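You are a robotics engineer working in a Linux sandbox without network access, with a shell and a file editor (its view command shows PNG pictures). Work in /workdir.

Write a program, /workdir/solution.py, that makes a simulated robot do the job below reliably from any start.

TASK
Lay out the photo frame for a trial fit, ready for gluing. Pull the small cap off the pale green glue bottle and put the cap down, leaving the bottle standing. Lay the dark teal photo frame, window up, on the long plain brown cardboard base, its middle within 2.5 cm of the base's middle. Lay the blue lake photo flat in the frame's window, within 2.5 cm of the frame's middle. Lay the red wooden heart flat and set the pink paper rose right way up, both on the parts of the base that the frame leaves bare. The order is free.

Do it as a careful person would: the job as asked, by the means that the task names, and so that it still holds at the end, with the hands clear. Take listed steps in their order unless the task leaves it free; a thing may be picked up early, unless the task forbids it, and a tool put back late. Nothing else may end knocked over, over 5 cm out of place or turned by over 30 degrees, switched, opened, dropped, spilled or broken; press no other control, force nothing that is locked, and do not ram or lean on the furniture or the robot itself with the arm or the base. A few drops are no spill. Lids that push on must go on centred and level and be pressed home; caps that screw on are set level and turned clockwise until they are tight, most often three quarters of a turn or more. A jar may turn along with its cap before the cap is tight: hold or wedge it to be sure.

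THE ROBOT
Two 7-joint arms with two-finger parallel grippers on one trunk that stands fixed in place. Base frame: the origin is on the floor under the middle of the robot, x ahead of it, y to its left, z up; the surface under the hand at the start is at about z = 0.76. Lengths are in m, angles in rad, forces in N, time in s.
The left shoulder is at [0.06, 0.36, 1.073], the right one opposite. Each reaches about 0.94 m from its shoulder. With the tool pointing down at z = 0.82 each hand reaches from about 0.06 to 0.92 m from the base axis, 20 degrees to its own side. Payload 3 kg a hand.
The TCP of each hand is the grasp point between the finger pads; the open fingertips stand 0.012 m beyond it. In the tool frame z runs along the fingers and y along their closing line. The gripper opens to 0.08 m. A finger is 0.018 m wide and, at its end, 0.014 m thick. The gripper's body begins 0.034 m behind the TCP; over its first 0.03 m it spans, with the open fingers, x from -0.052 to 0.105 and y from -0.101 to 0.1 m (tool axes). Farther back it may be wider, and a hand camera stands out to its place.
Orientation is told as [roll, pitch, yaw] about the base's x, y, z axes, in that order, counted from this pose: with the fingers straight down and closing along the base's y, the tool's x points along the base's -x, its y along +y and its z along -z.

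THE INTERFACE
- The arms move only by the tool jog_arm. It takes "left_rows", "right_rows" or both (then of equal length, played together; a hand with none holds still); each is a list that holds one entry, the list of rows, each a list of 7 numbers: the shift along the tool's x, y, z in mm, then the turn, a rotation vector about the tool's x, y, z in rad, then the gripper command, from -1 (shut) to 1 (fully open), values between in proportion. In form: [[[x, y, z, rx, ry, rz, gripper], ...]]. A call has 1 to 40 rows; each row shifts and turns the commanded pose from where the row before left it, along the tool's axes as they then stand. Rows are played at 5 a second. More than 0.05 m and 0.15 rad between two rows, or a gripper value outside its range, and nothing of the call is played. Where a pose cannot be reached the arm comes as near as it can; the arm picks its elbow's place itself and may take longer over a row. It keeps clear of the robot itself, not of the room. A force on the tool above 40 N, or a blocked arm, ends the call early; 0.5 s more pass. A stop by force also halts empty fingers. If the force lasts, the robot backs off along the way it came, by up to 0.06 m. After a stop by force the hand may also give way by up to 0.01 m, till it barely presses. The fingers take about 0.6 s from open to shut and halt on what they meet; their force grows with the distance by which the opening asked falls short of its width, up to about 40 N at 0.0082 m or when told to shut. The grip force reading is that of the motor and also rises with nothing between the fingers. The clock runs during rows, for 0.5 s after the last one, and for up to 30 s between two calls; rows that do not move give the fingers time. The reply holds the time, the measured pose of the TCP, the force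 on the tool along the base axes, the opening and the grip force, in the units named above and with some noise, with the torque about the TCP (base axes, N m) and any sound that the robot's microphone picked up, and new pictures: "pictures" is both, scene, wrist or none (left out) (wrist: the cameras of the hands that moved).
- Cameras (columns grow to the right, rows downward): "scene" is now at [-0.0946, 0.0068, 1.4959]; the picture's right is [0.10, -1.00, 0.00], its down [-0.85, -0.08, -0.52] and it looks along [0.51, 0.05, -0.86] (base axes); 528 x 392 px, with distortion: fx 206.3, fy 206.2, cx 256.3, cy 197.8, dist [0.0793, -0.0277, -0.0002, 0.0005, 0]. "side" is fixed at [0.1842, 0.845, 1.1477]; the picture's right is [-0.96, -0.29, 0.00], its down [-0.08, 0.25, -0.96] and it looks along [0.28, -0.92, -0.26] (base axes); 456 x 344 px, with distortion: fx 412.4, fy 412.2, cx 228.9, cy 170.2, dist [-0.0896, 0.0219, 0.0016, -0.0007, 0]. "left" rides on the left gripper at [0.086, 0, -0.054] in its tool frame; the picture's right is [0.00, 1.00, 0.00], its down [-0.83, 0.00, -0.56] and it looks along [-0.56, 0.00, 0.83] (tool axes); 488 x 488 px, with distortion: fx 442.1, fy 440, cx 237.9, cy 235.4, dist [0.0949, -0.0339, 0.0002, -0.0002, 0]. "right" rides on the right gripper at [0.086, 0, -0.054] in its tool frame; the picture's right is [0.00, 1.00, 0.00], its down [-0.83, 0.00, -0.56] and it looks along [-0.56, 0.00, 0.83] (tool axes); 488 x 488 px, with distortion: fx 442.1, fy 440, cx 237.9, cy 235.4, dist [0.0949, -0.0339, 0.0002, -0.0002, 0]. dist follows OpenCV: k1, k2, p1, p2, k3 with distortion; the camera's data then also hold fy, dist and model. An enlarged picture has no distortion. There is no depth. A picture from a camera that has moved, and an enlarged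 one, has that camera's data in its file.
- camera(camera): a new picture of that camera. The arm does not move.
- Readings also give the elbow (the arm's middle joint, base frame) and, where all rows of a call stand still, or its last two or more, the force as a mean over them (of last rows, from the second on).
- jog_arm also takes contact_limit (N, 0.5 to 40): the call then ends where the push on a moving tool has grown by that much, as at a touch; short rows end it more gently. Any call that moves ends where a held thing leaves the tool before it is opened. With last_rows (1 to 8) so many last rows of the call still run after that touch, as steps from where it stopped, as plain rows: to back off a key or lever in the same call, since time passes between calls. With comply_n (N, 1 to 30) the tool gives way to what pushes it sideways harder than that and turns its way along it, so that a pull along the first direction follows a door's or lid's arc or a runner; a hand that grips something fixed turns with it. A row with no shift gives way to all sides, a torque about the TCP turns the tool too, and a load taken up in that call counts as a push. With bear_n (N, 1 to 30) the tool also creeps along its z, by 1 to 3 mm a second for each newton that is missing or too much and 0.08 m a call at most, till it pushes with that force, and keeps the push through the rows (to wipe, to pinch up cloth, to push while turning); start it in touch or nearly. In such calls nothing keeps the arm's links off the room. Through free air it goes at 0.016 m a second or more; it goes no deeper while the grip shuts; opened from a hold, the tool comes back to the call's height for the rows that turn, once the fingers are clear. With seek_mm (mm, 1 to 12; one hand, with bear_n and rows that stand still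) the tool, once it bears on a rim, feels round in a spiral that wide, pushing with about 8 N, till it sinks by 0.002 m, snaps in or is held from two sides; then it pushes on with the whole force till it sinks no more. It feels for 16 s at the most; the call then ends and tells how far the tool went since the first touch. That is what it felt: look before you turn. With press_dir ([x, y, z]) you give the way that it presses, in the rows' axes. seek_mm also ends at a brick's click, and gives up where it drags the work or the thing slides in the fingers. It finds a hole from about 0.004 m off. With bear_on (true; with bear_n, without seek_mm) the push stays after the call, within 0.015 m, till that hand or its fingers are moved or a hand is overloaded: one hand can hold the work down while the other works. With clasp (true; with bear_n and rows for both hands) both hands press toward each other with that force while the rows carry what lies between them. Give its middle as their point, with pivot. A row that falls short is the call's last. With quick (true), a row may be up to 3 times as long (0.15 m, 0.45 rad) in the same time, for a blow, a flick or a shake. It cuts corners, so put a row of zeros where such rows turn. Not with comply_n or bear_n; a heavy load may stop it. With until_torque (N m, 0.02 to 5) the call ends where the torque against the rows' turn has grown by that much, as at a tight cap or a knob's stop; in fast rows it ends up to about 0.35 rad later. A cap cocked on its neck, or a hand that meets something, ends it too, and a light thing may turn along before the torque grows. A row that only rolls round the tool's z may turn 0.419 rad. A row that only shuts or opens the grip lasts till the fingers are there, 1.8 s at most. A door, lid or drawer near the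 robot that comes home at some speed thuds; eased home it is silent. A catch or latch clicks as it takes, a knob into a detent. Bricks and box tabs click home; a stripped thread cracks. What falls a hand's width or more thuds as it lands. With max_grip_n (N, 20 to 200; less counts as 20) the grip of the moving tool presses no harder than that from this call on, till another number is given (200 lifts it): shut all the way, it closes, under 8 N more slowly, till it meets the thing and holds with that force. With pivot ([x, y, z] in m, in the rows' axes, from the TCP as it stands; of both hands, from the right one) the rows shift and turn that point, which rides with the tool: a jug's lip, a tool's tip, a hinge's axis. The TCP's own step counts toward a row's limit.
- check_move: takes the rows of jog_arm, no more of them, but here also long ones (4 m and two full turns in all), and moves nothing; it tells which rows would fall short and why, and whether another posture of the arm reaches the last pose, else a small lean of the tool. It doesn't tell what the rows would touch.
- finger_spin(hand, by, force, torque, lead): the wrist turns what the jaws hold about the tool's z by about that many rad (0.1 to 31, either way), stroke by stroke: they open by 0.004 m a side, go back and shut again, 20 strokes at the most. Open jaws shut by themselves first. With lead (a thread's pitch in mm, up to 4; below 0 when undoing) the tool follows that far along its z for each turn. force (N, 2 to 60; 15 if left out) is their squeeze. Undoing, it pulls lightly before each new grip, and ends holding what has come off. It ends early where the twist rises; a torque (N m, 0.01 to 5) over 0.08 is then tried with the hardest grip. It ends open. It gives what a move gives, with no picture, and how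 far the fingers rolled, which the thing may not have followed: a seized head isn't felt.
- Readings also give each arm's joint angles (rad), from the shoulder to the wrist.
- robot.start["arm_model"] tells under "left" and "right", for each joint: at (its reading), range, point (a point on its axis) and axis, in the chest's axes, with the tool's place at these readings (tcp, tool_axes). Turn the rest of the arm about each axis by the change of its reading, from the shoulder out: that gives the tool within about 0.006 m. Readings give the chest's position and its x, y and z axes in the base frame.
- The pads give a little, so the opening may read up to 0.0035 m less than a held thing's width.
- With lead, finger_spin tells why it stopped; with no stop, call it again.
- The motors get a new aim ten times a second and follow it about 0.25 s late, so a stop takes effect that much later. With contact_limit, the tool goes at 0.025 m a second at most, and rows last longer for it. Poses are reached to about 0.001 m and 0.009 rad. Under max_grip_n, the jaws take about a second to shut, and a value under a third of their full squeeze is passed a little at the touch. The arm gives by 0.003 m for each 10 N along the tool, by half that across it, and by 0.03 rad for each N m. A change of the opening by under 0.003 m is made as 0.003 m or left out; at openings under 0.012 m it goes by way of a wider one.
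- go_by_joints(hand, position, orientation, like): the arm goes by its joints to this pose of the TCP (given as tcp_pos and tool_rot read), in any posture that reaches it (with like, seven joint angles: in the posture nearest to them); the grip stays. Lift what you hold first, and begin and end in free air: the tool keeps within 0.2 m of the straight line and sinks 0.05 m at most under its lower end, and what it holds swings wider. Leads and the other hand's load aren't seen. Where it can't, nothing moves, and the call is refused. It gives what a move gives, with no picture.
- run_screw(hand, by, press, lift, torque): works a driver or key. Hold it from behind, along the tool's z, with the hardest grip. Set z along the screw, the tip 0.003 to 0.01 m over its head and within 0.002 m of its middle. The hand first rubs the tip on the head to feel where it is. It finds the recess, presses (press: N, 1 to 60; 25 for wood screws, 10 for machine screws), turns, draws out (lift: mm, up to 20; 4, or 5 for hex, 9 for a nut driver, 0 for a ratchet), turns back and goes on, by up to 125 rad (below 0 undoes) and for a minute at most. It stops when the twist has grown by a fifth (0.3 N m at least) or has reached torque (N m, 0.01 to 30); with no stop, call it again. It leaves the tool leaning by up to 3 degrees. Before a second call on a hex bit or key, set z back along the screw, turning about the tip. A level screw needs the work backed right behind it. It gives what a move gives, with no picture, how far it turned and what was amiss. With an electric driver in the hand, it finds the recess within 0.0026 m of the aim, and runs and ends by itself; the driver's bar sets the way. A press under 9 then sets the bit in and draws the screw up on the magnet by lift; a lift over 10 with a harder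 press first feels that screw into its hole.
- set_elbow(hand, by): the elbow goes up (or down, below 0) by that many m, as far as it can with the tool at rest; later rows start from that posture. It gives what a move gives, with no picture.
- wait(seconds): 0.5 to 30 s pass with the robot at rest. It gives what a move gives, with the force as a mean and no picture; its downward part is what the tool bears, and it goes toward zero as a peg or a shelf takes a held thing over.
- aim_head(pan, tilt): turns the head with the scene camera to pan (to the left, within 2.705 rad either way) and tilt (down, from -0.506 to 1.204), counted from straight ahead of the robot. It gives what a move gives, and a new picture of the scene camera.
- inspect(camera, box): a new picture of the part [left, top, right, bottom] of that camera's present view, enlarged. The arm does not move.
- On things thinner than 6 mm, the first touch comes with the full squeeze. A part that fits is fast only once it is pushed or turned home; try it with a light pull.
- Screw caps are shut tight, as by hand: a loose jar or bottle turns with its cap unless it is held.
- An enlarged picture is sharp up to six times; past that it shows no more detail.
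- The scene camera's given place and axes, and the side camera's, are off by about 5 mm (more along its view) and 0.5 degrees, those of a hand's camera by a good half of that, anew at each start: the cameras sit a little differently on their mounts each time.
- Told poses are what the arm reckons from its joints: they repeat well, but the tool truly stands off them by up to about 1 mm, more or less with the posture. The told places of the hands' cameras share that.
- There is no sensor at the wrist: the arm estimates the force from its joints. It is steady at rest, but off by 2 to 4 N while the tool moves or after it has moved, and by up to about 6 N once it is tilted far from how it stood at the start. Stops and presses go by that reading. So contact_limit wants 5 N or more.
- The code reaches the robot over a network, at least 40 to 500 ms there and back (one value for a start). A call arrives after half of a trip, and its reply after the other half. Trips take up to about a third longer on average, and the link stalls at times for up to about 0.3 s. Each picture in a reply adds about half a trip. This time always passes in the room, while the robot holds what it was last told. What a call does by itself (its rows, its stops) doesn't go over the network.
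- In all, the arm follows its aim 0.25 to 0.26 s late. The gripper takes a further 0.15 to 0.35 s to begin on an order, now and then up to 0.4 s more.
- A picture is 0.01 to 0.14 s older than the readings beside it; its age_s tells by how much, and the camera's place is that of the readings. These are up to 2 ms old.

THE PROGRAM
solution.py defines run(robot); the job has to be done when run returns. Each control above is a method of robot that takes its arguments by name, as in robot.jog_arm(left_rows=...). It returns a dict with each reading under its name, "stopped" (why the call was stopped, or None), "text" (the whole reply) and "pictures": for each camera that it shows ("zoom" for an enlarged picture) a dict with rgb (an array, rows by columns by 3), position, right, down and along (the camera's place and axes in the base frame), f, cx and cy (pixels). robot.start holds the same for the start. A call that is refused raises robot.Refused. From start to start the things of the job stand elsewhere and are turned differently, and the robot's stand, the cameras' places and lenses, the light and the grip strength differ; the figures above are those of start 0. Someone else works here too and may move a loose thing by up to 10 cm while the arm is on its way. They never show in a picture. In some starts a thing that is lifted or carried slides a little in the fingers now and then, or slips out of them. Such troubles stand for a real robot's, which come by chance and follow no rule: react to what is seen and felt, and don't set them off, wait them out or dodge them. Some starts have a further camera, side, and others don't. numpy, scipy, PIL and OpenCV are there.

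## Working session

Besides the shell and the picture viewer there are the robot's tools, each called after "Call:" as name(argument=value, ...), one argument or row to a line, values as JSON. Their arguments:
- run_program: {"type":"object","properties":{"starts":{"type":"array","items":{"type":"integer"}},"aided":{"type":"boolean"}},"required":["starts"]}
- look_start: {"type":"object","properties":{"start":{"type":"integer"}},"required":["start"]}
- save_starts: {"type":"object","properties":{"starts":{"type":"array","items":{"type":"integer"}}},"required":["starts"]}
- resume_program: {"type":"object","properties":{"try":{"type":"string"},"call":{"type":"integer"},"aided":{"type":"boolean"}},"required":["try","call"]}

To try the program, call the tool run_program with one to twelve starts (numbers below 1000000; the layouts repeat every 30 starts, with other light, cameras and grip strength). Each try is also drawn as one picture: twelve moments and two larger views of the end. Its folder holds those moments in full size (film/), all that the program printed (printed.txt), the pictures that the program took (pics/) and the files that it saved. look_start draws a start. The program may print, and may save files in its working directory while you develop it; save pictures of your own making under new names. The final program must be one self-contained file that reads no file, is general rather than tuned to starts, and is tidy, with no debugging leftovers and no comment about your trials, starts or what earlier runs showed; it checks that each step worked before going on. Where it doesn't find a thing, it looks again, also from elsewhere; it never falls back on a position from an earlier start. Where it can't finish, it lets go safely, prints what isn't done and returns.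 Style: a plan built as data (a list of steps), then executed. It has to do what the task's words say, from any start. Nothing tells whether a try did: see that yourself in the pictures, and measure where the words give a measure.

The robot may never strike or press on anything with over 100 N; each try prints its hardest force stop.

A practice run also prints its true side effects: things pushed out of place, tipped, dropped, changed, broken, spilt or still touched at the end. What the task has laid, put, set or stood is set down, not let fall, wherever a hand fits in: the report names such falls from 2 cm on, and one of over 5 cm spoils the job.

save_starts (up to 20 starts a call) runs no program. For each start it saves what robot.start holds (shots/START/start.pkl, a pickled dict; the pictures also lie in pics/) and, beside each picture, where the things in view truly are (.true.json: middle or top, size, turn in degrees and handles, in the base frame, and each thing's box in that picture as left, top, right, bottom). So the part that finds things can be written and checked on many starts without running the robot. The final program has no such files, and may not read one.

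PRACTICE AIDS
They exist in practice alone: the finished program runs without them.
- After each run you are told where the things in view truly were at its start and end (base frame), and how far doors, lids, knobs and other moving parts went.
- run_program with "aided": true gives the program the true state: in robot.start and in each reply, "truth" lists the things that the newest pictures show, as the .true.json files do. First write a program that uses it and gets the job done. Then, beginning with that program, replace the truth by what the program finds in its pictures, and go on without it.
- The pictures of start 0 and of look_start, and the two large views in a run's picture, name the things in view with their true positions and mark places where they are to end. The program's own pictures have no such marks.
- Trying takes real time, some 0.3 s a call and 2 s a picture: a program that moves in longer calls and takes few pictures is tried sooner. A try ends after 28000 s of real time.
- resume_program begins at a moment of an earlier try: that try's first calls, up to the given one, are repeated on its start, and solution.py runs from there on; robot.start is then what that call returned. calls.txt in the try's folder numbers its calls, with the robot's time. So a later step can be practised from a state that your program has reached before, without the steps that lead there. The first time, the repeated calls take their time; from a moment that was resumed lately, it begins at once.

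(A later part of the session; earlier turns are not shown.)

```bash
cd /workdir && sed -n 1,520p solution.py
```

```text
"""Trial fit of a photo frame: uncap the glue, then lay heart, rose, frame and photo on the base.

The head camera finds the things and a hand camera measures each one just before it is taken.
Lengths are in metres, angles in radians, and places in the robot's base frame.
"""
from collections import namedtuple
from contextlib import suppress
from itertools import product

import cv2
import numpy as np
from scipy import ndimage, optimize
from scipy.spatial.transform import Rotation

DEG = np.pi / 180
UP = np.array([0.0, 0.0, 1.0])
TABLE = 0.76
TRAVEL_HEIGHT = 0.97

# Length, width and height of the things.
SIZE = {
    'base': (0.235, 0.088, 0.010),
    'frame': (0.154, 0.110, 0.010),
    'photo': (0.097, 0.064, 0.001),
    'heart': (0.029, 0.032, 0.004),
    'rose': (0.025, 0.025, 0.012),
    'bottle': (0.039, 0.039, 0.132),
    'cap': (0.015, 0.015, 0.023),
}
WINDOW = (0.111, 0.070)
WINDOW_FLOOR = 0.004
CAP_SEAT = 0.109

# The hand, in tool axes.
OPEN = 0.08
FINGERTIP = 0.012
FINGER_HALF_WIDTH = 0.009
FINGER_THICKNESS = 0.014
CAMERA_PLACE = np.array([0.086, 0.0, -0.054])
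CAMERA_AXIS = np.array([-0.5625, 0.0, 0.8268])
TOOL_AT_REST = np.diag([-1.0, 1.0, -1.0])

Pose = namedtuple('Pose', 'at axes')
Thing = namedtuple('Thing', 'at yaw')  # the middle of its underside, and the way its length points
Box = namedtuple('Box', 'at yaw length width top')


class Setback(Exception):
    """A try at a step did not work out; the step may be tried again."""


class NoWay(Setback):
    """An arm has no clear way to where it is wanted."""


# ---------------------------------------------------------------- geometry

def turned(vector):
    return Rotation.from_rotvec(vector).as_matrix()


def flat(angle):
    return np.array([np.cos(angle), np.sin(angle), 0.0])


def bearing(vector):
    return np.arctan2(vector[1], vector[0])


def wrap(angle, period=2 * np.pi):
    return (angle + period / 2) % period - period / 2


def apart(a, b):
    return np.hypot(a[0] - b[0], a[1] - b[1])


def angle_between(axes, others):
    return np.arccos(np.clip((np.sum(axes * others) - 1) / 2, -1, 1))


def at_height(point, z):
    return np.array([point[0], point[1], z])


def tool(heading, dip=90 * DEG, roll=0.0):
    """Tool axes: fingers along heading, dipped below level; with no roll the camera is on top."""
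    z = np.cos(dip) * flat(heading) - np.sin(dip) * UP
    x = np.sin(dip) * flat(heading) + np.cos(dip) * UP
    return np.column_stack([x, np.cross(z, x), z]) @ turned([0, 0, roll])


def shifted(pose, vector):
    return Pose(pose.at + vector, pose.axes)


def raised(pose, z):
    return Pose(at_height(pose.at, max(z, pose.at[2])), pose.axes)


def backed(pose, distance):
    return shifted(pose, -distance * pose.axes[:, 2])


def carried(pose, start, end):
    """Where a hand that holds a thing at start has to be for the thing to be at end."""
    spin = turned((end.yaw - start.yaw) * UP)
    return Pose(end.at + spin @ (pose.at - start.at), spin @ pose.axes)


def legs(poses, length):
    """The poses that cut a way of straight moves into legs of at most a length."""
    for start, end in zip(poses, poses[1:]):
        turn = Rotation.from_matrix(start.axes.T @ end.axes).as_rotvec()
        count = int(1 + np.linalg.norm(end.at - start.at) / length)
        for part in np.arange(1, count + 1) / count:
            yield Pose(start.at + part * (end.at - start.at), start.axes @ turned(part * turn))


def to_world(thing, local):
    return thing.at + np.asarray(local) @ turned(thing.yaw * UP).T


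def to_local(thing, points):
    return (np.asarray(points) - thing.at) @ turned(thing.yaw * UP)


def box_of(name, thing):
    length, width, height = SIZE[name]
    return Box(thing.at, thing.yaw, length, width, thing.at[2] + height)


def box_gap(box, points):
    """Signed distance of points from a box that reaches down to the floor."""
    local = to_local(box, points)
    out = np.stack([np.abs(local[..., 0]) - box.length / 2, np.abs(local[..., 1]) - box.width / 2,
                    np.asarray(points)[..., 2] - box.top])
    return np.linalg.norm(np.maximum(out, 0), axis=0) + np.minimum(out.max(0), 0)


def lattice(*axes):
    return np.array(list(product(*axes)), float)


# ---------------------------------------------------------------- arm model and choice of routes

# Points on the skin of the hand without its fingers: body, side block and camera.
HAND_SKIN = np.vstack([
    lattice([-0.022, 0.022], np.linspace(-0.1, 0.1, 11), [-0.037]),
    lattice([-0.032, 0.032], np.linspace(-0.102, 0.102, 9), [-0.07, -0.11]),
    lattice([-0.052], [-0.017, 0, 0.017], [-0.035, -0.07]),
    lattice([0.055, 0.083, 0.108], [-0.013, 0.013], [-0.05, -0.08])])
FINGER_SKIN = lattice([-0.009, 0.009], np.linspace(-0.058, 0.058, 5), [0.012])
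LINK_RADII = np.array([0.045, 0.05, 0.055, 0.06, 0.06, 0.06, 0.06, 0.06, 0.07])

Option = namedtuple('Option', 'poses cost note', defaults=(0.0, None))
Route = namedtuple('Route', 'poses note joints straight merit')


class Arm:
    """Kinematics of one arm, for many postures at once."""

    def __init__(self, model, chest):
        self.rest = np.array(model['at'])
        self.low, self.high = np.array(model['range']).T
        self.points = np.array(model['point']) + chest
        self.axes = np.array(model['axis']) / np.linalg.norm(model['axis'], axis=1)[:, None]
        self.cross = [np.cross(np.eye(3), axis) for axis in self.axes]
        self.tcp = np.array(model['tcp']) + chest
        self.tool_axes = np.array(model['tool_axes']).T
        self.shoulder = self.points[0]
        self.seeds = np.random.default_rng(0).uniform(
            [-1.6, -0.3, -1.6, 0.9, -2.6, 0.3, -3.3], [1.6, 1.2, 1.6, 2.4, 2.6, 2.4, 1.8], (14, 7))

    def forward(self, joints):
        """TCP, tool axes, joint points and joint axes of each posture."""
        spin, shift = np.tile(np.eye(3), (len(joints), 1, 1)), np.zeros((len(joints), 3))
        points, axes = [], []
        for angle, point, axis, cross in zip((joints - self.rest).T, self.points, self.axes, self.cross):
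            points.append(spin @ point + shift)
            axes.append(spin @ axis)
            angle = angle[:, None, None]
            spin = spin @ (np.eye(3) + np.sin(angle) * cross + (1 - np.cos(angle)) * (cross @ cross))
            shift = points[-1] - spin @ point
        return spin @ self.tcp + shift, spin @ self.tool_axes, np.stack(points, 1), np.stack(axes, 1)

    def follow(self, joints, goal, centring=0.0):
        """One least-motion step toward the goal poses; also gives the miss before the step."""
        at, axes, points, spins = self.forward(joints)
        turn = Rotation.from_matrix(goal.axes @ axes.transpose(0, 2, 1)).as_rotvec()
        miss = np.hstack([goal.at - at, 0.3 * turn])
        rates = np.concatenate([np.cross(spins, at[:, None] - points), 0.3 * spins], 2)
        drift = -centring * ((2 * joints - self.high - self.low) / (self.high - self.low)) ** 3
        wanted = (miss - np.einsum('nj,njk->nk', drift, rates))[..., None]
        for _ in range(2):
            square = rates.transpose(0, 2, 1) @ rates + 1e-5 * np.eye(6)
            step = drift + (rates @ np.linalg.solve(square, wanted))[..., 0]
            stopped = ((joints <= self.low) & (step < 0)) | ((joints >= self.high) & (step > 0))
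            if not stopped.any():
                break
            rates[stopped] = 0
        step /= np.maximum(1, np.abs(step).max(1, keepdims=True) / 0.4)
        return np.clip(joints + step, self.low, self.high), np.linalg.norm(miss, axis=1)

    def links(self, joints):
        """Middles of balls of LINK_RADII that cover wrist, forearm and elbow."""
        at, axes, points, spins = self.forward(joints)
        elbow, wrist, sideways = points[:, 3], points[:, 4], 0.065 * spins[:, 5]
        behind = [at - back * axes[:, :, 2] for back in (0.125, 0.165, 0.215)]
        forearm = [wrist + part * (elbow - wrist) for part in (0.3, 0.6, 1.0)]
        return np.stack([*behind, wrist - sideways / 2, wrist, wrist + sideways, *forearm], 1)

    def ease(self, joints, room):
        """How well each posture keeps off joint stops, full stretch and the room: 1 is well, 0 not at all."""
        stops = np.minimum(joints - self.low, self.high - joints).min(1)
        links = self.links(joints)
        gap = np.minimum(room.gap(links, targets=False), room.robot_gap(links)) - LINK_RADII
        return np.min([0.05 + stops / 0.3, (joints[:, 3] - 0.5) / 0.3, gap.min(1) / 0.02], axis=0)

    def track(self, joints, path, room, hand_ease):
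        """Follows straight moves between poses as the controller does; gives the end and the least ease."""
        least = np.ones(len(joints))
        for start, end in zip(path, path[1:]):
            turn = Rotation.from_matrix(start.axes.transpose(0, 2, 1) @ end.axes).as_rotvec()
            least[np.linalg.norm(turn, axis=1) > 170 * DEG] = 0  # a half turn might go either way round
            count = int(1 + max(np.abs(end.at - start.at).max() / 0.04, np.abs(turn).max() / 0.2))
            for part in np.arange(1, count + 1) / count:
                goal = Pose(start.at + part * (end.at - start.at), start.axes @ turned(part * turn))
                for _ in range(3):
                    joints, miss = self.follow(joints, goal)
                least = np.min([least, self.ease(joints, room), hand_ease(goal), 2 - miss / 0.001], axis=0)
        return joints, least

    def swings(self, now, goals, room):
        """Postures for each goal pose, and the ease of going to them by the joints."""
        rows = np.repeat(np.arange(len(goals.at)), len(self.seeds))
        joints = np.tile(self.seeds, (len(goals.at), 1))
        for count in range(45):
            joints, miss = self.follow(joints, Pose(goals.at[rows], goals.axes[rows]), centring=0.25 * (count < 38))
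        ease = np.where(miss < 0.0005, 1.0, -1.0)
        for part in np.linspace(0.1, 1, 10):
            between = now + part * (joints - now)
            ease = np.min([ease, self.ease(between, room), room.travel_ease(Pose(*self.forward(between)[:2]))], axis=0)
        return rows, joints, ease

    def choose(self, now, options, room, swing=False, at_work=False):
        """The best of some routes of equal length, or None; it begins by a straight move or a swing of the joints."""
        def spread(rows):
            return [Pose(np.array([options[i].poses[k].at for i in rows]),
                         np.array([options[i].poses[k].axes for i in rows]))
                    for k in range(len(options[0].poses))]

        rows = np.arange(len(options))
        here, firsts = np.tile(now, (len(rows), 1)), spread(rows)[0]
        joints, ease = self.track(here, [Pose(*self.forward(here)[:2]), firsts], room,
                                  room.work_ease if at_work else room.travel_ease)
        if swing:
            rows, joints, ease = map(np.concatenate, zip((rows, joints, ease), self.swings(now, firsts, room)))
        straight = np.arange(len(rows)) < len(options)
        rows, joints, straight, ease = (values[ease > 0] for values in (rows, joints, straight, ease))
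        if len(rows):
            ease = np.minimum(ease, self.track(joints, spread(rows), room, room.work_ease)[1])
        if not np.any(ease > 0):
            return None
        costs = np.array([option.cost for option in options])
        merit = np.where(ease > 0, ease - costs[rows] + costs.min(), -np.inf)
        best = np.argmax(merit - 0.1 * ~straight - 0.03 * np.abs(joints - now).sum(1))
        return Route(options[rows[best]].poses, options[rows[best]].note, joints[best], straight[best], merit[best])


class Room:
    """What an arm has to keep clear of: furniture, things, the head's mast and the other arm."""

    PLATFORM = Box(np.array([-0.14, 0.0, 0.0]), 0.0, 0.6, 0.96, 0.74)
    MAST = Box(np.array([-0.13, 0.0, 0.0]), 0.0, 0.16, 0.16, 1.6)

    def __init__(self, edge, boxes, targets, balls, radii):
        self.boxes = [self.PLATFORM, self.MAST, Box(np.array([edge + 1, 0, 0]), 0.0, 2.0, 3.0, TABLE), *boxes]
        self.targets, self.balls, self.radii = targets, balls, radii

    def gap(self, points, targets=True):
        return np.min([box_gap(box, points) for box in self.boxes + (self.targets if targets else [])], axis=0)

    def robot_gap(self, points):
        square = (points ** 2).sum(-1)[..., None] + (self.balls ** 2).sum(-1) - 2 * points @ self.balls.T
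        return (np.sqrt(np.maximum(square, 0)) - self.radii).min(-1)

    def travel_ease(self, poses):
        """On the way the whole hand keeps well off everything."""
        skin = poses.at[:, None] + np.vstack([HAND_SKIN, FINGER_SKIN]) @ poses.axes.transpose(0, 2, 1)
        return (np.minimum(self.gap(skin), self.robot_gap(skin)).min(1) - 0.01) / 0.015

    def work_ease(self, poses):
        """At work the body of the hand keeps just off everything but what it is to carry."""
        skin = poses.at[:, None] + HAND_SKIN @ poses.axes.transpose(0, 2, 1)
        return np.minimum(self.gap(skin, targets=False), self.robot_gap(skin)).min(1) / 0.01


# ---------------------------------------------------------------- moving a hand

class Hand:
    """One arm of the robot, with its latest readings."""

    def __init__(self, robot, side):
        self.robot, self.side, self.reading = robot, side, robot.start
        self.arm = Arm(robot.start['arm_model'][side], np.array(robot.start['chest position']))
        self.rest = Pose(np.array([0.42, 0.45 if side == 'left' else -0.45, 1.15]), TOOL_AT_REST)
        self.asked = OPEN
        self.camera_error = np.zeros(3)

    @property
    def pose(self):
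        turn = Rotation.from_euler('xyz', self.reading[self.side + '_tool_rot']).as_matrix()
        return Pose(np.array(self.reading[self.side + '_tcp_pos']), turn @ TOOL_AT_REST)

    @property
    def joints(self):
        return np.array(self.reading[self.side + '_joint angles'])

    @property
    def opening(self):
        return self.reading[self.side + '_opening']

    def is_at(self, pose, distance=0.008, angle=4 * DEG):
        return np.linalg.norm(self.pose.at - pose.at) < distance and angle_between(self.pose.axes, pose.axes) < angle

    def balls(self):
        """Middles and radii of balls that cover this arm and its hand."""
        skin = self.pose.at + HAND_SKIN @ self.pose.axes.T
        return np.vstack([self.arm.links(self.joints[None])[0], skin]), np.r_[LINK_RADII, [0.005] * len(skin)]

    def send(self, rows, **options):
        """Plays rows with the grip as last asked; gives the reason for a stop, if there was one."""
        rows = [[*map(float, row), float(np.clip(2 * self.asked / OPEN - 1, -1, 1))] for row in rows]
        for first in range(0, len(rows), 40):
            self.reading = self.robot.jog_arm(**{self.side + '_rows': [rows[first:first + 40]]}, **options)
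            if self.reading['stopped']:
                break
        return self.reading['stopped']

    def play(self, poses, step, **options):
        rows, (at, axes) = [], self.pose
        for goal in poses:
            turn = Rotation.from_matrix(axes.T @ goal.axes).as_rotvec()
            count = int(1 + max(np.linalg.norm(goal.at - at) / step, np.linalg.norm(turn) / min(0.14, 6 * step + 0.03)))
            for _ in range(count):
                rows.append([*(1000 * (goal.at - at) @ axes / count), *(turn / count)])
                axes = axes @ turned(turn / count)
            at = goal.at
        return self.send(rows, **options)

    def move(self, *poses, step=0.04):
        """Goes through free air, in rows of at most the given length."""
        stop = self.play(poses, step)
        if stop or not self.is_at(poses[-1]):
            raise Setback(f'the {self.side} hand did not get there: {stop or "it fell short"}')

    def feel(self, pose, step=0.0012, deeper=0.0):
        """Goes slowly to a pose, or that much deeper; tells whether it met something. An early touch is felt twice."""
        met = None
        for _ in range(4):
            stop = self.play([shifted(pose, -deeper * UP)], step, contact_limit=6)
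            if not stop:
                return False
            if 'left the tool' in stop or (met is not None and np.linalg.norm(self.pose.at - met) < 0.0015):
                break
            met = self.pose.at
            short = np.linalg.norm(pose.at - met)
            if short < 0.004 or (deeper and met[2] < pose.at[2]):
                break
            self.play([shifted(self.pose, 0.003 * (met - pose.at) / short)], 0.003)
        return True

    def jaws(self, width, force=200):
        self.asked = width
        return self.send([[0] * 6] * (2 if width else 4), max_grip_n=force)

    def begin(self, options, room):
        """Picks the best of some routes and goes to its first pose, from above if there is no good straight way."""
        route = self.arm.choose(self.joints, options, room)
        if route and route.merit > 0.85:
            self.move(route.poses[0])
            return route
        if self.pose.at[2] < TRAVEL_HEIGHT - 0.01:
            self.play([raised(self.pose, TRAVEL_HEIGHT)], 0.04)
        options = [option._replace(poses=[raised(option.poses[0], TRAVEL_HEIGHT), *option.poses]) for option in options]
        route = self.arm.choose(self.joints, options, room, swing=True)
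        if route is None:
            raise NoWay(f'no clear way for the {self.side} arm')
        above = route.poses[0]
        if not route.straight:
            self.reading = self.robot.go_by_joints(
                hand=self.side, position=above.at.tolist(), like=route.joints.tolist(),
                orientation=Rotation.from_matrix(above.axes @ TOOL_AT_REST).as_euler('xyz').tolist())
        self.move(*route.poses[:2])
        return route._replace(poses=route.poses[1:])

    def picture(self):
        picture = dict(self.robot.camera(camera=self.side)['pictures'][self.side])
        picture['position'] = picture['position'] + self.pose.axes @ self.camera_error
        return picture


# ---------------------------------------------------------------- seeing

FINGERS_IN_VIEW = 0.27  # a hand camera's picture is used down to this tangent; the fingers lie below
PHOTO_PRINT = (0.091, 0.058)  # the picture inside the photo's white margin
COLLAR_HEIGHT = 0.102  # the bottle is known by its purple collar
NOZZLE_WIDTH = 0.012
# Small things are known by the sides of their patch of colour.
PATCH = {'heart': (0.027, 0.031), 'rose': (0.023, 0.026), 'bottle': (0.022, 0.029), 'cap': (0.014, 0.017)}
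LEAST_SCORE = {'base': 0.45, 'frame': 0.5, 'photo': 0.35, 'heart': 0.55, 'rose': 0.5, 'bottle': 0.35, 'cap': 0.5}

# How much of each side of a rectangle shows, its seen size over its true size, and how far it is out of shape.
Outline = namedtuple('Outline', 'thing sides scale strain')


def ramp(values, none, full):
    return np.clip((values - none) / (full - none), 0, 1)


def smooth(layer, cells):
    return cv2.blur(cv2.blur(layer.astype(np.float32), (int(cells) | 1,) * 2), (int(cells) | 1,) * 2)


# How much a colour looks like each thing: log red and blue against green, and log green, all against the table's.
LOOKS = {
    'frame': lambda red, blue, light: ramp(red, -0.1, -0.22) * ramp(blue - red, 0.15, 0.28) * ramp(light, -0.55, -0.85),
    'base': lambda red, blue, light: (ramp(red - blue, 0.14, 0.26) * ramp(blue, -0.06, -0.14) * ramp(red, -0.02, 0.04)
                                      * ramp(red, 0.4, 0.3) * ramp(light, -1.1, -0.8)),
    'photo': lambda red, blue, light: (ramp(blue - red, 0.08, 0.24) * ramp(light + blue, -1.0, -0.75)
                                       - ramp(blue, -0.15, -0.3)),
    'heart': lambda red, blue, light: ramp(red, 0.3, 0.55) * ramp(blue, -0.12, 0.0),
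    'rose': lambda red, blue, light: (ramp(red, 0.08, 0.18) * ramp(blue, -0.1, -0.02)
                                      * np.maximum(ramp(red - blue, 0.02, 0.1), ramp(light, -0.6, -0.35))),
    'bottle': lambda red, blue, light: (ramp(red, 0.0, 0.06) * ramp(blue, 0.02, 0.08) * ramp(red - blue, 0.16, 0.08)
                                        * ramp(light, -0.4, -0.8)),
    'cap': lambda red, blue, light: ramp(red, -0.01, -0.05) * ramp(red + blue, -0.05, -0.12),
}


def pixels_of(picture, points):
    """Columns and rows at which a picture shows points."""
    local = (points - picture['position']) @ np.array([picture['right'], picture['down'], picture['along']]).T
    x, y = (local[..., k] / np.maximum(local[..., 2], 0.001) for k in (0, 1))
    k1, k2, p1, p2, k3 = picture.get('dist', np.zeros(5))
    square = np.minimum(x * x + y * y, 2.5)
    radial = 1 + square * (k1 + square * (k2 + square * k3))
    return (picture['cx'] + picture['f'] * (x * radial + 2 * p1 * x * y + p2 * (square + 2 * x * x)),
            picture['cy'] + picture.get('fy', picture['f']) * (y * radial + p1 * (square + 2 * y * y) + 2 * p2 * x * y))


def rectangle(size, count=12, part=0.84):
    """Points along the ends and the long sides of a level rectangle, their outward normals and their tangents."""
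    normals = np.repeat([[1, 0, 0], [-1, 0, 0], [0, 1, 0], [0, -1, 0]], count, axis=0)
    tangents = np.cross(UP, normals)
    along = np.tile(np.linspace(-part / 2, part / 2, count), 4)[:, None]
    return (normals / 2 + along * tangents) * [*size, 0], normals, tangents


class View:
    """Pictures from one place, redrawn as a square-celled chart of the table's plane."""

    def __init__(self, pictures, middle, span, step, lowest=np.inf):
        self.eye, self.step, self.is_close = pictures[0]['position'], step, step < 0.0015
        self.origin = np.asarray(middle[:2]) - span / 2
        cells = np.arange(int(span / step)) * step
        self.places = np.stack(np.broadcast_arrays(self.origin[0] + cells[:, None], self.origin[1] + cells, TABLE), -1)
        total, weights = 0, 0
        for picture in pictures:
            height, width = picture['rgb'].shape[:2]
            column, row = (values.astype(np.float32) for values in pixels_of(picture, self.places))
            last = min(height - 1, picture['cy'] + lowest * picture['f'])
            weight = np.maximum(np.min([column, width - 1 - column, row, last - row], axis=0), 0)
            colours = cv2.GaussianBlur(picture['rgb'].astype(np.float32), (0, 0), 0.8)
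            total = total + weight[..., None] * np.log(cv2.remap(colours, column, row, cv2.INTER_LINEAR) + 8)
            weights = weights + weight
        self.seen = weights > 0
        self.logs = total / np.maximum(weights, 1e-6)[..., None]
        self.tint = None

    def balance(self, edge):
        """Tells colours apart from that of the bare table nearby, which changes with the light."""
        tint = self.logs - self.logs[..., 1:2] * np.float32([1, 0, 1])
        tint = tint[..., [0, 2, 1]]
        table = self.seen & (self.places[..., 0] > edge + 0.005) & (self.places[..., 0] < edge + 0.75)
        table = table if table.sum() > 1000 else self.seen
        low, high = np.percentile(tint[table][:, 2], [65, 95])
        white = np.median(tint[table & (tint[..., 2] >= low) & (tint[..., 2] <= high)], axis=0)
        self.tint = tint - white
        for _ in range(3):
            bare = table & (np.abs(self.tint[..., :2]).max(-1) < 0.05) & (self.tint[..., 2] > -0.35)
            shading = smooth((tint - white) * bare[..., None], 90) / (smooth(bare, 90) + 0.01)[..., None]
            self.tint = tint - white - shading
        return self

    def like(self, name):
        return (LOOKS[name](*np.moveaxis(self.tint, -1, 0)) * self.seen).astype(np.float32)

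    def scale(self, z):
        """How much larger things at a height are drawn on the chart."""
        return (self.eye[2] - TABLE) / (self.eye[2] - z)

    def place(self, cell, z):
        """The point at a height that a cell of the chart shows."""
        drawn = self.origin + self.step * np.asarray(cell)
        return at_height(self.eye[:2] + (drawn - self.eye[:2]) / self.scale(z), z)

    def at_level(self, z):
        """The points at a height that all the cells show."""
        return self.eye + (self.places - self.eye) / self.scale(z)

    def sample(self, layer, points, outside=np.nan):
        """What a layer of the chart holds where it shows points."""
        drawn = self.eye[:2] + (points[..., :2] - self.eye[:2]) * self.scale(points[..., 2:])
        cells = np.moveaxis((drawn - self.origin) / self.step, -1, 0)
        return ndimage.map_coordinates(layer.astype(np.float32), cells, order=1, cval=outside)

    def covered(self, box, margin):
        """The cells that show a box, or come within a margin of it."""
```

```bash
cd /workdir && sed -n 520,900p solution.py
```

```text
        """The cells that show a box, or come within a margin of it."""
        levels = np.linspace(box.top, TABLE, int((box.top - TABLE) / 0.015) + 2)
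        return np.any([box_gap(box, self.at_level(z)) < margin for z in levels], axis=0)

    def best_rectangle(self, layers, allowed, size, z, rate, fineness):
        """Tries a level rectangle at every yaw and allowed cell; gives the best score, and its middle and yaw.

        The layers are shrunk till it is about fineness cells wide and turned so that it lies along their columns.
        """
        extent = np.array(size) * self.scale(z) / self.step
        count = int(len(allowed) * min(1, fineness / extent[1]))
        shrink = len(allowed) / count
        layers = np.dstack([*layers, allowed]).astype(np.float32)
        layers = cv2.resize(layers, (count, count), interpolation=cv2.INTER_AREA)
        best = -1.0, self.eye, 0.0
        for yaw in np.linspace(0, np.pi, int(1.8 * max(fineness, 17)), endpoint=False):
            warp = cv2.getRotationMatrix2D((count / 2, count / 2), -yaw / DEG, 1) + [0, 0, count // 4]
            spun = cv2.warpAffine(layers, warp, (count * 3 // 2,) * 2)
            score = np.where(spun[..., -1] > 0.5, rate(spun[..., :-1], *(extent / shrink).round().astype(int)), -1)
            row, column = np.unravel_index(np.argmax(score), score.shape)
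            if score[row, column] > best[0]:
                cell = (cv2.invertAffineTransform(warp) @ [column, row, 1])[::-1]
                best = score[row, column], self.place((cell + 0.5) * shrink - 0.5, z), yaw
        return best

    def snap(self, layer, guess, size, depth=0.0, reach=0.006, shear=False):
        """Fits a level rectangle, with shear if need be, to the line where a layer falls off.

        A solid one of some depth shows its lower edge on the sides that face the camera.
        """
        outline, normals, tangents = rectangle(size)
        turning, growing = -(outline * tangents).sum(1), np.abs(normals[:, :2]) / 2
        levers = np.column_stack([normals[:, :2], turning, growing, shear * turning * normals[:, 0] ** 2])
        layer = np.where(self.seen, layer, np.nan)
        for reach in (reach, 0.6 * reach, 0.5 * reach):
            facing = ((to_local(guess, self.eye) - outline) * normals).sum(1) > 0
            offsets = np.arange(-reach - 0.001, reach + 0.00101, 0.00025)
            local = ((outline - depth * facing[:, None] * UP)[:, None, None]
                     + offsets[:, None, None] * normals[:, None, None]
                     + np.linspace(-0.003, 0.003, 7)[:, None] * tangents[:, None, None])
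            profile = self.sample(layer, to_world(guess, local)).mean(2)
            fall = np.nan_to_num(profile[:, :-8] - profile[:, 8:])
            peak = fall.max(1, keepdims=True)
            crest = np.maximum(fall - 0.7 * peak, 0) * (np.abs(np.arange(fall.shape[1]) - fall.argmax(1)[:, None]) < 8)
            miss = crest @ offsets[4:-4] / (crest.sum(1) + 1e-9)
            clear = ramp(peak[:, 0], 0.03, 0.15)
            fit = optimize.least_squares(
                lambda x: np.r_[clear * (levers @ x - miss), x * [0.05, 0.05, 0.005, 0.3, 0.3, 0.005]],
                np.zeros(6), loss='cauchy', f_scale=0.0008, x_scale=[1, 1, 20, 1, 1, 20]).x
            guess = Thing(to_world(guess, [*fit[:2], 0]), guess.yaw + fit[2])
        in_view = np.isfinite(profile).all(1).reshape(4, -1).sum(1)
        sides = (clear * (np.abs(levers @ fit - miss) < 0.0015)).reshape(4, -1).sum(1) / np.maximum(in_view, 3)
        strain = np.hypot(fit[3] / size[0] - fit[4] / size[1], fit[5])
        return Outline(guess, sides, 1 + fit[3:5].sum() / sum(size), strain)

    def patches(self, evidence, z, thinnest=0.0):
        """Middle at a height, and short and long side, of each patch of evidence, without hollows and thin spurs."""
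        solid = (smooth(evidence, 0.0015 / self.step) > 0.5).astype(np.uint8)
        brush = cv2.getStructuringElement(cv2.MORPH_ELLIPSE, (int(thinnest * self.scale(z) / self.step) | 1,) * 2)
        solid = cv2.morphologyEx(solid, cv2.MORPH_OPEN, brush)
        for contour in cv2.findContours(solid, cv2.RETR_EXTERNAL, cv2.CHAIN_APPROX_SIMPLE)[0]:
            hull = cv2.convexHull(contour)
            moments = cv2.moments(hull)
            if moments['m00'] > 6:
                sides = (np.sort(cv2.minAreaRect(hull)[1]) + 1) * self.step / self.scale(z)
                yield self.place(np.array([moments['m01'], moments['m10']]) / moments['m00'], z), sides

    def table_edge(self, start, end, ys):
        """The first x, coming toward the robot, at which the colour changes all along the table's front; or None."""
        xs = np.arange(start, end, -self.step / 2)
        points = lattice(xs, ys, [TABLE]).reshape(len(xs), len(ys), 3)
        colours = np.dstack([self.sample(np.where(self.seen, self.logs[..., k], np.nan), points) for k in range(3)])
        change = np.percentile(np.nan_to_num(np.abs(colours[8:] - colours[:-8]).max(-1)), 35, axis=1)
        if change.max() < 0.06:
            return None
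        first = np.argmax(change >= 0.06)
        crest = np.maximum(change[first:first + 14] - 0.7 * change[first:first + 14].max(), 0)
        return xs[first + 4] - self.step / 2 * (crest @ np.arange(len(crest))) / crest.sum()

    def free_space(self, edge, boxes):
        """A layer that tells how far each place is from anything on the table but these boxes."""
        odd = self.seen & (self.places[..., 0] > edge + 0.02) & (np.abs(self.tint[..., :2]).max(-1) > 0.18)
        for box in boxes:
            odd &= ~self.covered(box, 0.015)
        return ndimage.distance_transform_edt(~ndimage.binary_opening(odd)) * self.step


def box_mean(layers, length, width):
    return cv2.blur(layers, (width | 1, length | 1), borderType=cv2.BORDER_CONSTANT)


def filled(layers, length, width):
    """Rates rectangles by the evidence in them and none beside them. Layers: evidence, and where it is known."""
    rim = max(2, width // 5)
    means = [box_mean(layers[..., :2], *extent) for extent in ((length, width), (rim, width), (length, rim))]
    inside, ends, sides = (mean[..., 0] / np.maximum(mean[..., 1], 0.45) for mean in means)
    beside = [np.roll(np.maximum(mean, 0), way * (extent // 2 + rim), axis) for way in (-1, 1)
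              for axis, (mean, extent) in enumerate(((ends, length), (sides, width)))]
    return (inside - 0.7 * np.max(beside, axis=0) - 0.3 * np.mean(beside, axis=0)) * (0.7 + 0.3 * means[0][..., 1])


def margined(layers, length, width):
    """Rates rectangles by the evidence in them and a light margin round them. Layers: as for filled, and lightness."""
    known, light, margin = layers[..., 1] > 0.99, layers[..., 2], 0
    for way, (axis, extent, strip) in product((-1, 1), ((0, length, (1, width)), (1, width, (length, 1)))):
        rise = ramp(np.roll(light, way, axis) - np.roll(light, -way, axis), 0.05, 0.3)
        rise *= np.roll(known, 1, axis) & np.roll(known, -1, axis)
        margin += np.roll(box_mean(rise, *strip), way * (extent // 2), axis) / 4
    return margin * (0.4 + 0.6 * box_mean(layers[..., 0], length, width))


def hand_view(picture):
    """The chart of a hand camera's picture, about as fine as the picture."""
    distance = (TABLE - picture['position'][2]) / picture['along'][2]
    step = 1.1 * distance / picture['f']
    return View([picture], picture['position'] + distance * picture['along'], 560 * step, step, FINGERS_IN_VIEW)


def heart_shape(points):
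    """Which points lie on a heart whose lobes point along x."""
    x, y = points[..., 0], np.abs(points[..., 1])
    return (np.hypot(x - 0.0063, y - 0.0078) < 0.0082) | ((x < 0.0063) & (y < np.minimum(x + 0.0145, 0.014)))


def fallen_cap_shape(points):
    """Which points lie on a fallen cap whose narrow, closed end points along x."""
    x, y = points[..., 0], np.abs(points[..., 1])
    return (np.abs(x) < 0.0115) & (y < 0.0065 - 0.087 * x)


SHAPES = {'heart': (heart_shape, 0.0017), 'cap': (fallen_cap_shape, -0.0006)}  # with the x of the centre of the area
MILLIMETRE_GRID = lattice(*[np.linspace(-0.02, 0.02, 41)] * 2, [0])


def fallen_cap(view, cap):
    """The cap if it lies on its side: from straight above it then covers some 290 square millimetres, not 150."""
    return cap if view.sample(view.like('cap'), cap.at + MILLIMETRE_GRID + 0.01 * UP, 0).sum() > 220 else None


def overturned_rose(view, rose):
    """The rose, with its yaw toward the petals, if from straight above it shows its pale and even underside."""
    x, y, _ = MILLIMETRE_GRID.T
    disc = MILLIMETRE_GRID[np.hypot((x + 0.0028) / 0.0065, y / 0.008) < 1] + 0.011 * UP
    light = view.tint[..., 2]
    rough = np.abs(light - smooth(light, 5))
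    rose = min((rose._replace(yaw=yaw) for yaw in np.arange(0, 360, 10) * DEG),
               key=lambda guess: view.sample(rough, to_world(guess, disc), 0).mean())
    disc = to_world(rose, disc)
    return rose if view.sample(rough, disc, 0).mean() < 0.03 and view.sample(light, disc, 0).mean() > -0.95 else None


def heart_on_edge(view, heart):
    """The heart, with its yaw square to its faces, if from straight above it shows as a narrow bar."""
    red = (view.sample(view.like('heart'), heart.at + MILLIMETRE_GRID + 0.01 * UP, 0) > 0.5) + 1e-6
    spreads, ways = np.linalg.eigh(np.cov(MILLIMETRE_GRID[:, :2].T, aweights=red))
    yaw = 135 * DEG + wrap(bearing(ways[:, 0]) - 135 * DEG, np.pi)
    return Thing(heart.at + red @ MILLIMETRE_GRID / red.sum(), yaw) if np.sqrt(spreads[0]) < 0.005 else None


def nozzle_shows(view, bottle):
    """Whether the top of the bottle is purple, as it is without the cap."""
    nozzle = bottle.at + lattice([-0.001, 0.001], [-0.001, 0.001], [CAP_SEAT + 0.003, CAP_SEAT + 0.007])
    return view.sample(view.like('bottle'), nozzle, 0).mean() > 0.25


def held_collar(picture):
    """Which pixels between the fingers, in a hand camera's picture, show the collar of a held bottle."""
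    row, column = int(picture['cy']), int(picture['cx'])
    purple = np.log(cv2.blur(picture['rgb'][row:, column - 100:column + 100], (7, 7)) + 8.0) @ [1, -2, 1]
    return purple > np.mean(np.percentile(purple, [40, 92]))


def spot_patch(view, name, allowed, z):
    """Finds a small thing by the size of its patch of colour."""
    found = [(0.0, None)]
    height = COLLAR_HEIGHT if name == 'bottle' else SIZE[name][2] / 2
    for spur in (0, NOZZLE_WIDTH) if name == 'bottle' else (0,):
        for middle, sides in view.patches(view.like(name) * allowed, z + height, spur):
            fits = np.minimum(sides / PATCH[name], PATCH[name] / sides)
            score, thing = np.prod(fits), Thing(at_height(middle, z), 0.0)
            around = middle + lattice(*[np.linspace(-0.008, 0.008, 7)] * 2, [0])
            if name == 'rose':
                score *= np.percentile(view.sample(view.tint[..., 0], around, 0), 70) < 0.55  # paler than the heart
            elif name == 'heart' and view.is_close:
                score = max(score, 0.7 * fits[1])  # it may stand on its edge
            elif name == 'bottle' and score > LEAST_SCORE[name]:
                green_body = view.sample(view.like('cap'), around - 0.025 * UP, 0).mean()
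                score *= ramp(green_body, 0.05, 0.25) * (nozzle_shows(view, thing) == bool(spur))
            found.append((score, thing))
    return max(found, key=lambda item: item[0])


def spot(view, name, allowed, z, cover=()):
    """Where a thing that lies at about a height is best seen among the allowed cells: a score, and the thing."""
    known = view.seen
    for box in cover:
        known = known & ~view.covered(box, 0.002)
    if name in PATCH:
        return spot_patch(view, name, allowed & known, z)
    size = PHOTO_PRINT if name == 'photo' else SIZE[name][:2]
    rate, fineness = (margined, 38) if name == 'photo' and view.is_close else (filled, 18)
    layers = [view.like(name) * known, known, view.logs[..., 0]]
    score, middle, yaw = view.best_rectangle(layers, allowed, size, z + SIZE[name][2], rate, fineness)
    return score, Thing(at_height(middle, z), yaw)


def print_outline(view, photo, shear=False):
    top = photo._replace(at=photo.at + SIZE['photo'][2] * UP)
    return view.snap(-view.logs[..., 0], top, PHOTO_PRINT, reach=0.004, shear=shear)


def refine(view, name, thing):
    """Measures a spotted thing closely; gives None where its outline does not show well enough."""
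    z, height = thing.at[2], SIZE[name][2]
    if name in SHAPES:
        evidence, points, (shape, centre) = view.like(name), MILLIMETRE_GRID + height / 2 * UP, SHAPES[name]
        guesses = [Thing(thing.at - centre * flat(yaw), yaw) for yaw in np.arange(0, 360, 3) * DEG]
        misfits = [np.abs(view.sample(evidence, to_world(guess, points), 0) - shape(points)).sum() for guess in guesses]
        return guesses[np.argmin(misfits)]
    if name in PATCH:
        return thing
    if name == 'photo':
        outline = print_outline(view, thing)
        if outline.sides[:2].max() < 0.6 or outline.sides[2:].min() < 0.65:
            return None
    else:
        top = thing._replace(at=thing.at + height * UP)
        outline = view.snap(view.like(name), top, SIZE[name][:2], height, reach=0.008)
    return Thing(at_height(outline.thing.at, z), outline.thing.yaw)


def window_outline(view, frame):
    """The rim of the frame's window, which need not be cut in its very middle; None while something lies there."""
    top = frame._replace(at=frame.at + SIZE['frame'][2] * UP)
    inside = to_world(top, lattice(*[np.linspace(-0.5, 0.5, 15)] * 2, [0]) * [*WINDOW, 0])
    if view.sample(view.like('frame'), inside, 0).mean() < 0.8:
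        return None
    return view.snap(-view.logs.mean(-1), top, WINDOW, reach=0.004)


def lies_within(view, window, photo):
    """Whether the photo lies flat in the window. Seen at a slant, one that rests on the rim is out of shape."""
    outline = print_outline(view, photo, shear=True)
    slant = max(0.45, apart(view.eye, photo.at) / (view.eye[2] - photo.at[2]))
    return outline.strain / slant < 2.3 * DEG and outline.scale < 1.005 and apart(window.at, photo.at) < 0.011


def survey_pictures(robot):
    """Enlarged pictures of the head camera that cover the table."""
    whole = robot.aim_head(pan=0.0, tilt=0.82)['pictures']['scene']
    height, width = whole['rgb'].shape[:2]
    pictures = []
    for xs, ys in product(((0.13, 0.6), (0.58, 1.25)), ((-0.6, 0.02), (-0.02, 0.58))):
        corners = np.column_stack(pixels_of(whole, lattice(xs, ys, [TABLE]))).clip(0, [width - 1, height - 1])
        box = [int(value) for value in (*corners.min(0), *corners.max(0))]
        pictures.append(robot.inspect(camera='scene', box=box)['pictures']['zoom'])
    return pictures
# ---------------------------------------------------------------- knowing where the things are

VIEW_DISTANCE = {'base': 0.36, 'frame': 0.26, 'photo': 0.22, 'heart': 0.18, 'rose': 0.18, 'bottle': 0.27, 'cap': 0.18}
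SEEN_WITH = {'base': ('frame', 'heart', 'rose'), 'frame': ('photo',), 'photo': ('frame',)}
HIDDEN_BY = {'base': 'frame', 'cap': 'bottle'}
SURVEYED = ('frame', 'base', 'photo', 'heart', 'rose', 'bottle')  # the frame comes first, as it may hide the base
# Where a hand camera looks for a missing thing: how far in from the table's edge, and how far to the hand's side.
SEARCHED = ((0.4, 0.03), (0.4, 0.3), (0.15, 0.47), (0.15, 0.28), (0.15, 0.03), (0.3, -0.15), (0.3, 0.15))
ROUND = np.arange(-180, 180, 30) * DEG


def view_of(name, thing, axes):
    """The pose with these tool axes from which the hand camera has a thing in its middle."""
    middle = thing.at + UP * SIZE[name][2] / 2
    return Pose(middle - axes @ (CAMERA_PLACE + VIEW_DISTANCE[name] * CAMERA_AXIS), axes)


def leanings(heading, place, shoulder):
    """Tool axes that reach a place, with their costs: leaning is dear, the more so if it slants the camera's view."""
    outward, reach = np.sign(np.cos(heading - bearing(place - shoulder))), apart(place, shoulder)
    leans = [12, 24, 36] if reach > 0.84 else [0, 12, 24] if reach > 0.73 else [0] if reach > 0.33 else [0, -12]
    return [(tool(heading, (90 - outward * lean) * DEG), abs(lean) / 40 + max(-outward * lean, 0) / 60)
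            for lean in leans]


def views_of(name, thing, hand, headings=ROUND):
    return [Option([view_of(name, thing, axes)], cost) for heading in headings
            for axes, cost in leanings(heading, thing.at, hand.arm.shoulder)]


class Bench:
    """What is known of the table and the things on it, and the ways of finding out."""

    def __init__(self, robot):
        self.robot = robot
        self.left, self.right = Hand(robot, 'left'), Hand(robot, 'right')
        self.things = {}
        self.last_places = {}  # where each thing was last seen close up or left; it is not sought far from there
        self.presumed = set()  # things that were handled and have not been seen since
        self.upright = set()  # things that were seen to stand and have not been handled since
        self.view, self.unseen = None, []  # a hand camera's latest chart, and what was missed in it
        self.edge = Room.PLATFORM.at[0] + Room.PLATFORM.length / 2
        self.chart = self.free_space = None
        self.head_error = np.zeros(3)
        self.cameras_trued = self.bottle_held = False
        self.window = None  # its outline, in the frame's own axes
        self.photo_seated = False
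        self.poor_views = []

    def known(self, *names):
        return all(name in self.things and name not in self.presumed for name in names)

    def note(self, name, thing):
        self.things[name], self.last_places[name] = thing, thing.at
        self.presumed.discard(name)

    def presume(self, name, place, yaw):
        self.note(name, self.lying(name, place, yaw))
        self.presumed.add(name)
        self.upright.discard(name)

    def hand_for(self, name):
        return self.left if name in ('bottle', 'cap') else self.right

    def room(self, hand, target=None):
        other = self.right if hand is self.left else self.left
        boxes = {name: box_of(name, thing) for name, thing in self.things.items()}
        if 'bottle' in boxes and not self.bottle_held and target != 'bottle':  # it is easily knocked over
            boxes['bottle'] = boxes['bottle']._replace(length=0.055, width=0.055, top=boxes['bottle'].top + 0.005)
        targets = [boxes.pop(target)] if target in boxes else []
        return Room(self.edge, list(boxes.values()), targets, *other.balls())

    def space(self, points, *without):
        """How far places on the table are from clutter and from the known things."""
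        ground = np.asarray(points) * [1, 1, 0]
        gaps = [box_gap(box_of(name, thing), ground) for name, thing in self.things.items() if name not in without]
        return np.min([self.chart.sample(self.free_space, ground + TABLE * UP - self.head_error, 0), *gaps], axis=0)

    def lying(self, name, place, yaw):
        """A thing at a place, at the height of what it would lie on there."""
        ground, height = at_height(place, 0), TABLE
        base, frame = self.things.get('base'), self.things.get('frame')
        if name not in ('base', 'bottle') and base and box_gap(box_of('base', base), ground) < 0:
            height += SIZE['base'][2]
        if name not in ('base', 'bottle', 'frame') and frame and box_gap(box_of('frame', frame), ground) < 0:
            inside = np.all(np.abs(to_local(frame, ground)[:2]) < np.array(WINDOW) / 2)
            height = frame.at[2] + (WINDOW_FLOOR if inside else SIZE['frame'][2])
        return Thing(at_height(place, height), yaw)

    def park(self, hand):
        if not hand.is_at(hand.rest):
            hand.begin([Option([hand.rest])], self.room(hand))

    def spotted(self, view, name, allowed):
        """A thing as a chart shows it among the allowed cells, or None."""
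        z = self.things[name].at[2] if name in self.things else TABLE
        cover = [box_of(other, thing) for other, thing in self.things.items() if other == HIDDEN_BY.get(name)]
        places = view.at_level(z + SIZE[name][2])
        reach = np.linalg.norm((places - self.hand_for(name).arm.shoulder)[..., :2], axis=-1)
        on_table = (places[..., 0] > self.edge - 0.02) & (places[..., 1] < 0.48) & (reach < 0.96)
        if name in self.last_places:
            on_table &= np.linalg.norm(places - self.last_places[name], axis=-1) < 0.25
        score, thing = spot(view, name, view.seen & on_table & allowed(places), z, cover)
        if score < LEAST_SCORE[name]:
            return None
        level = self.lying(name, thing.at, thing.yaw).at[2]
        return thing._replace(at=view.eye + (thing.at - view.eye) * view.scale(z) / view.scale(level))

    def survey(self, ruled_out=()):
        """Looks for all missing things with the head camera, but not at places that are ruled out."""
        for hand in (self.right,) if self.bottle_held else (self.right, self.left):
            self.park(hand)
        pictures = [{**picture, 'position': picture['position'] + self.head_error}
                    for picture in survey_pictures(self.robot)]
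        view = View(pictures, [0.7, 0.0], 1.25, 0.002)
        if self.chart is None:
            self.edge = view.table_edge(0.6, 0.14, np.linspace(-0.3, 0.3, 61)) or self.edge
        view.balance(self.edge)
        for name in SURVEYED:
            thing = self.things.get(name) or self.spotted(view, name, lambda places: np.all(
                [np.linalg.norm((places - place)[..., :2], axis=-1) > 0.04 for place in ruled_out], axis=0))
            if thing:
                self.things[name] = thing
        if self.chart is None:
```

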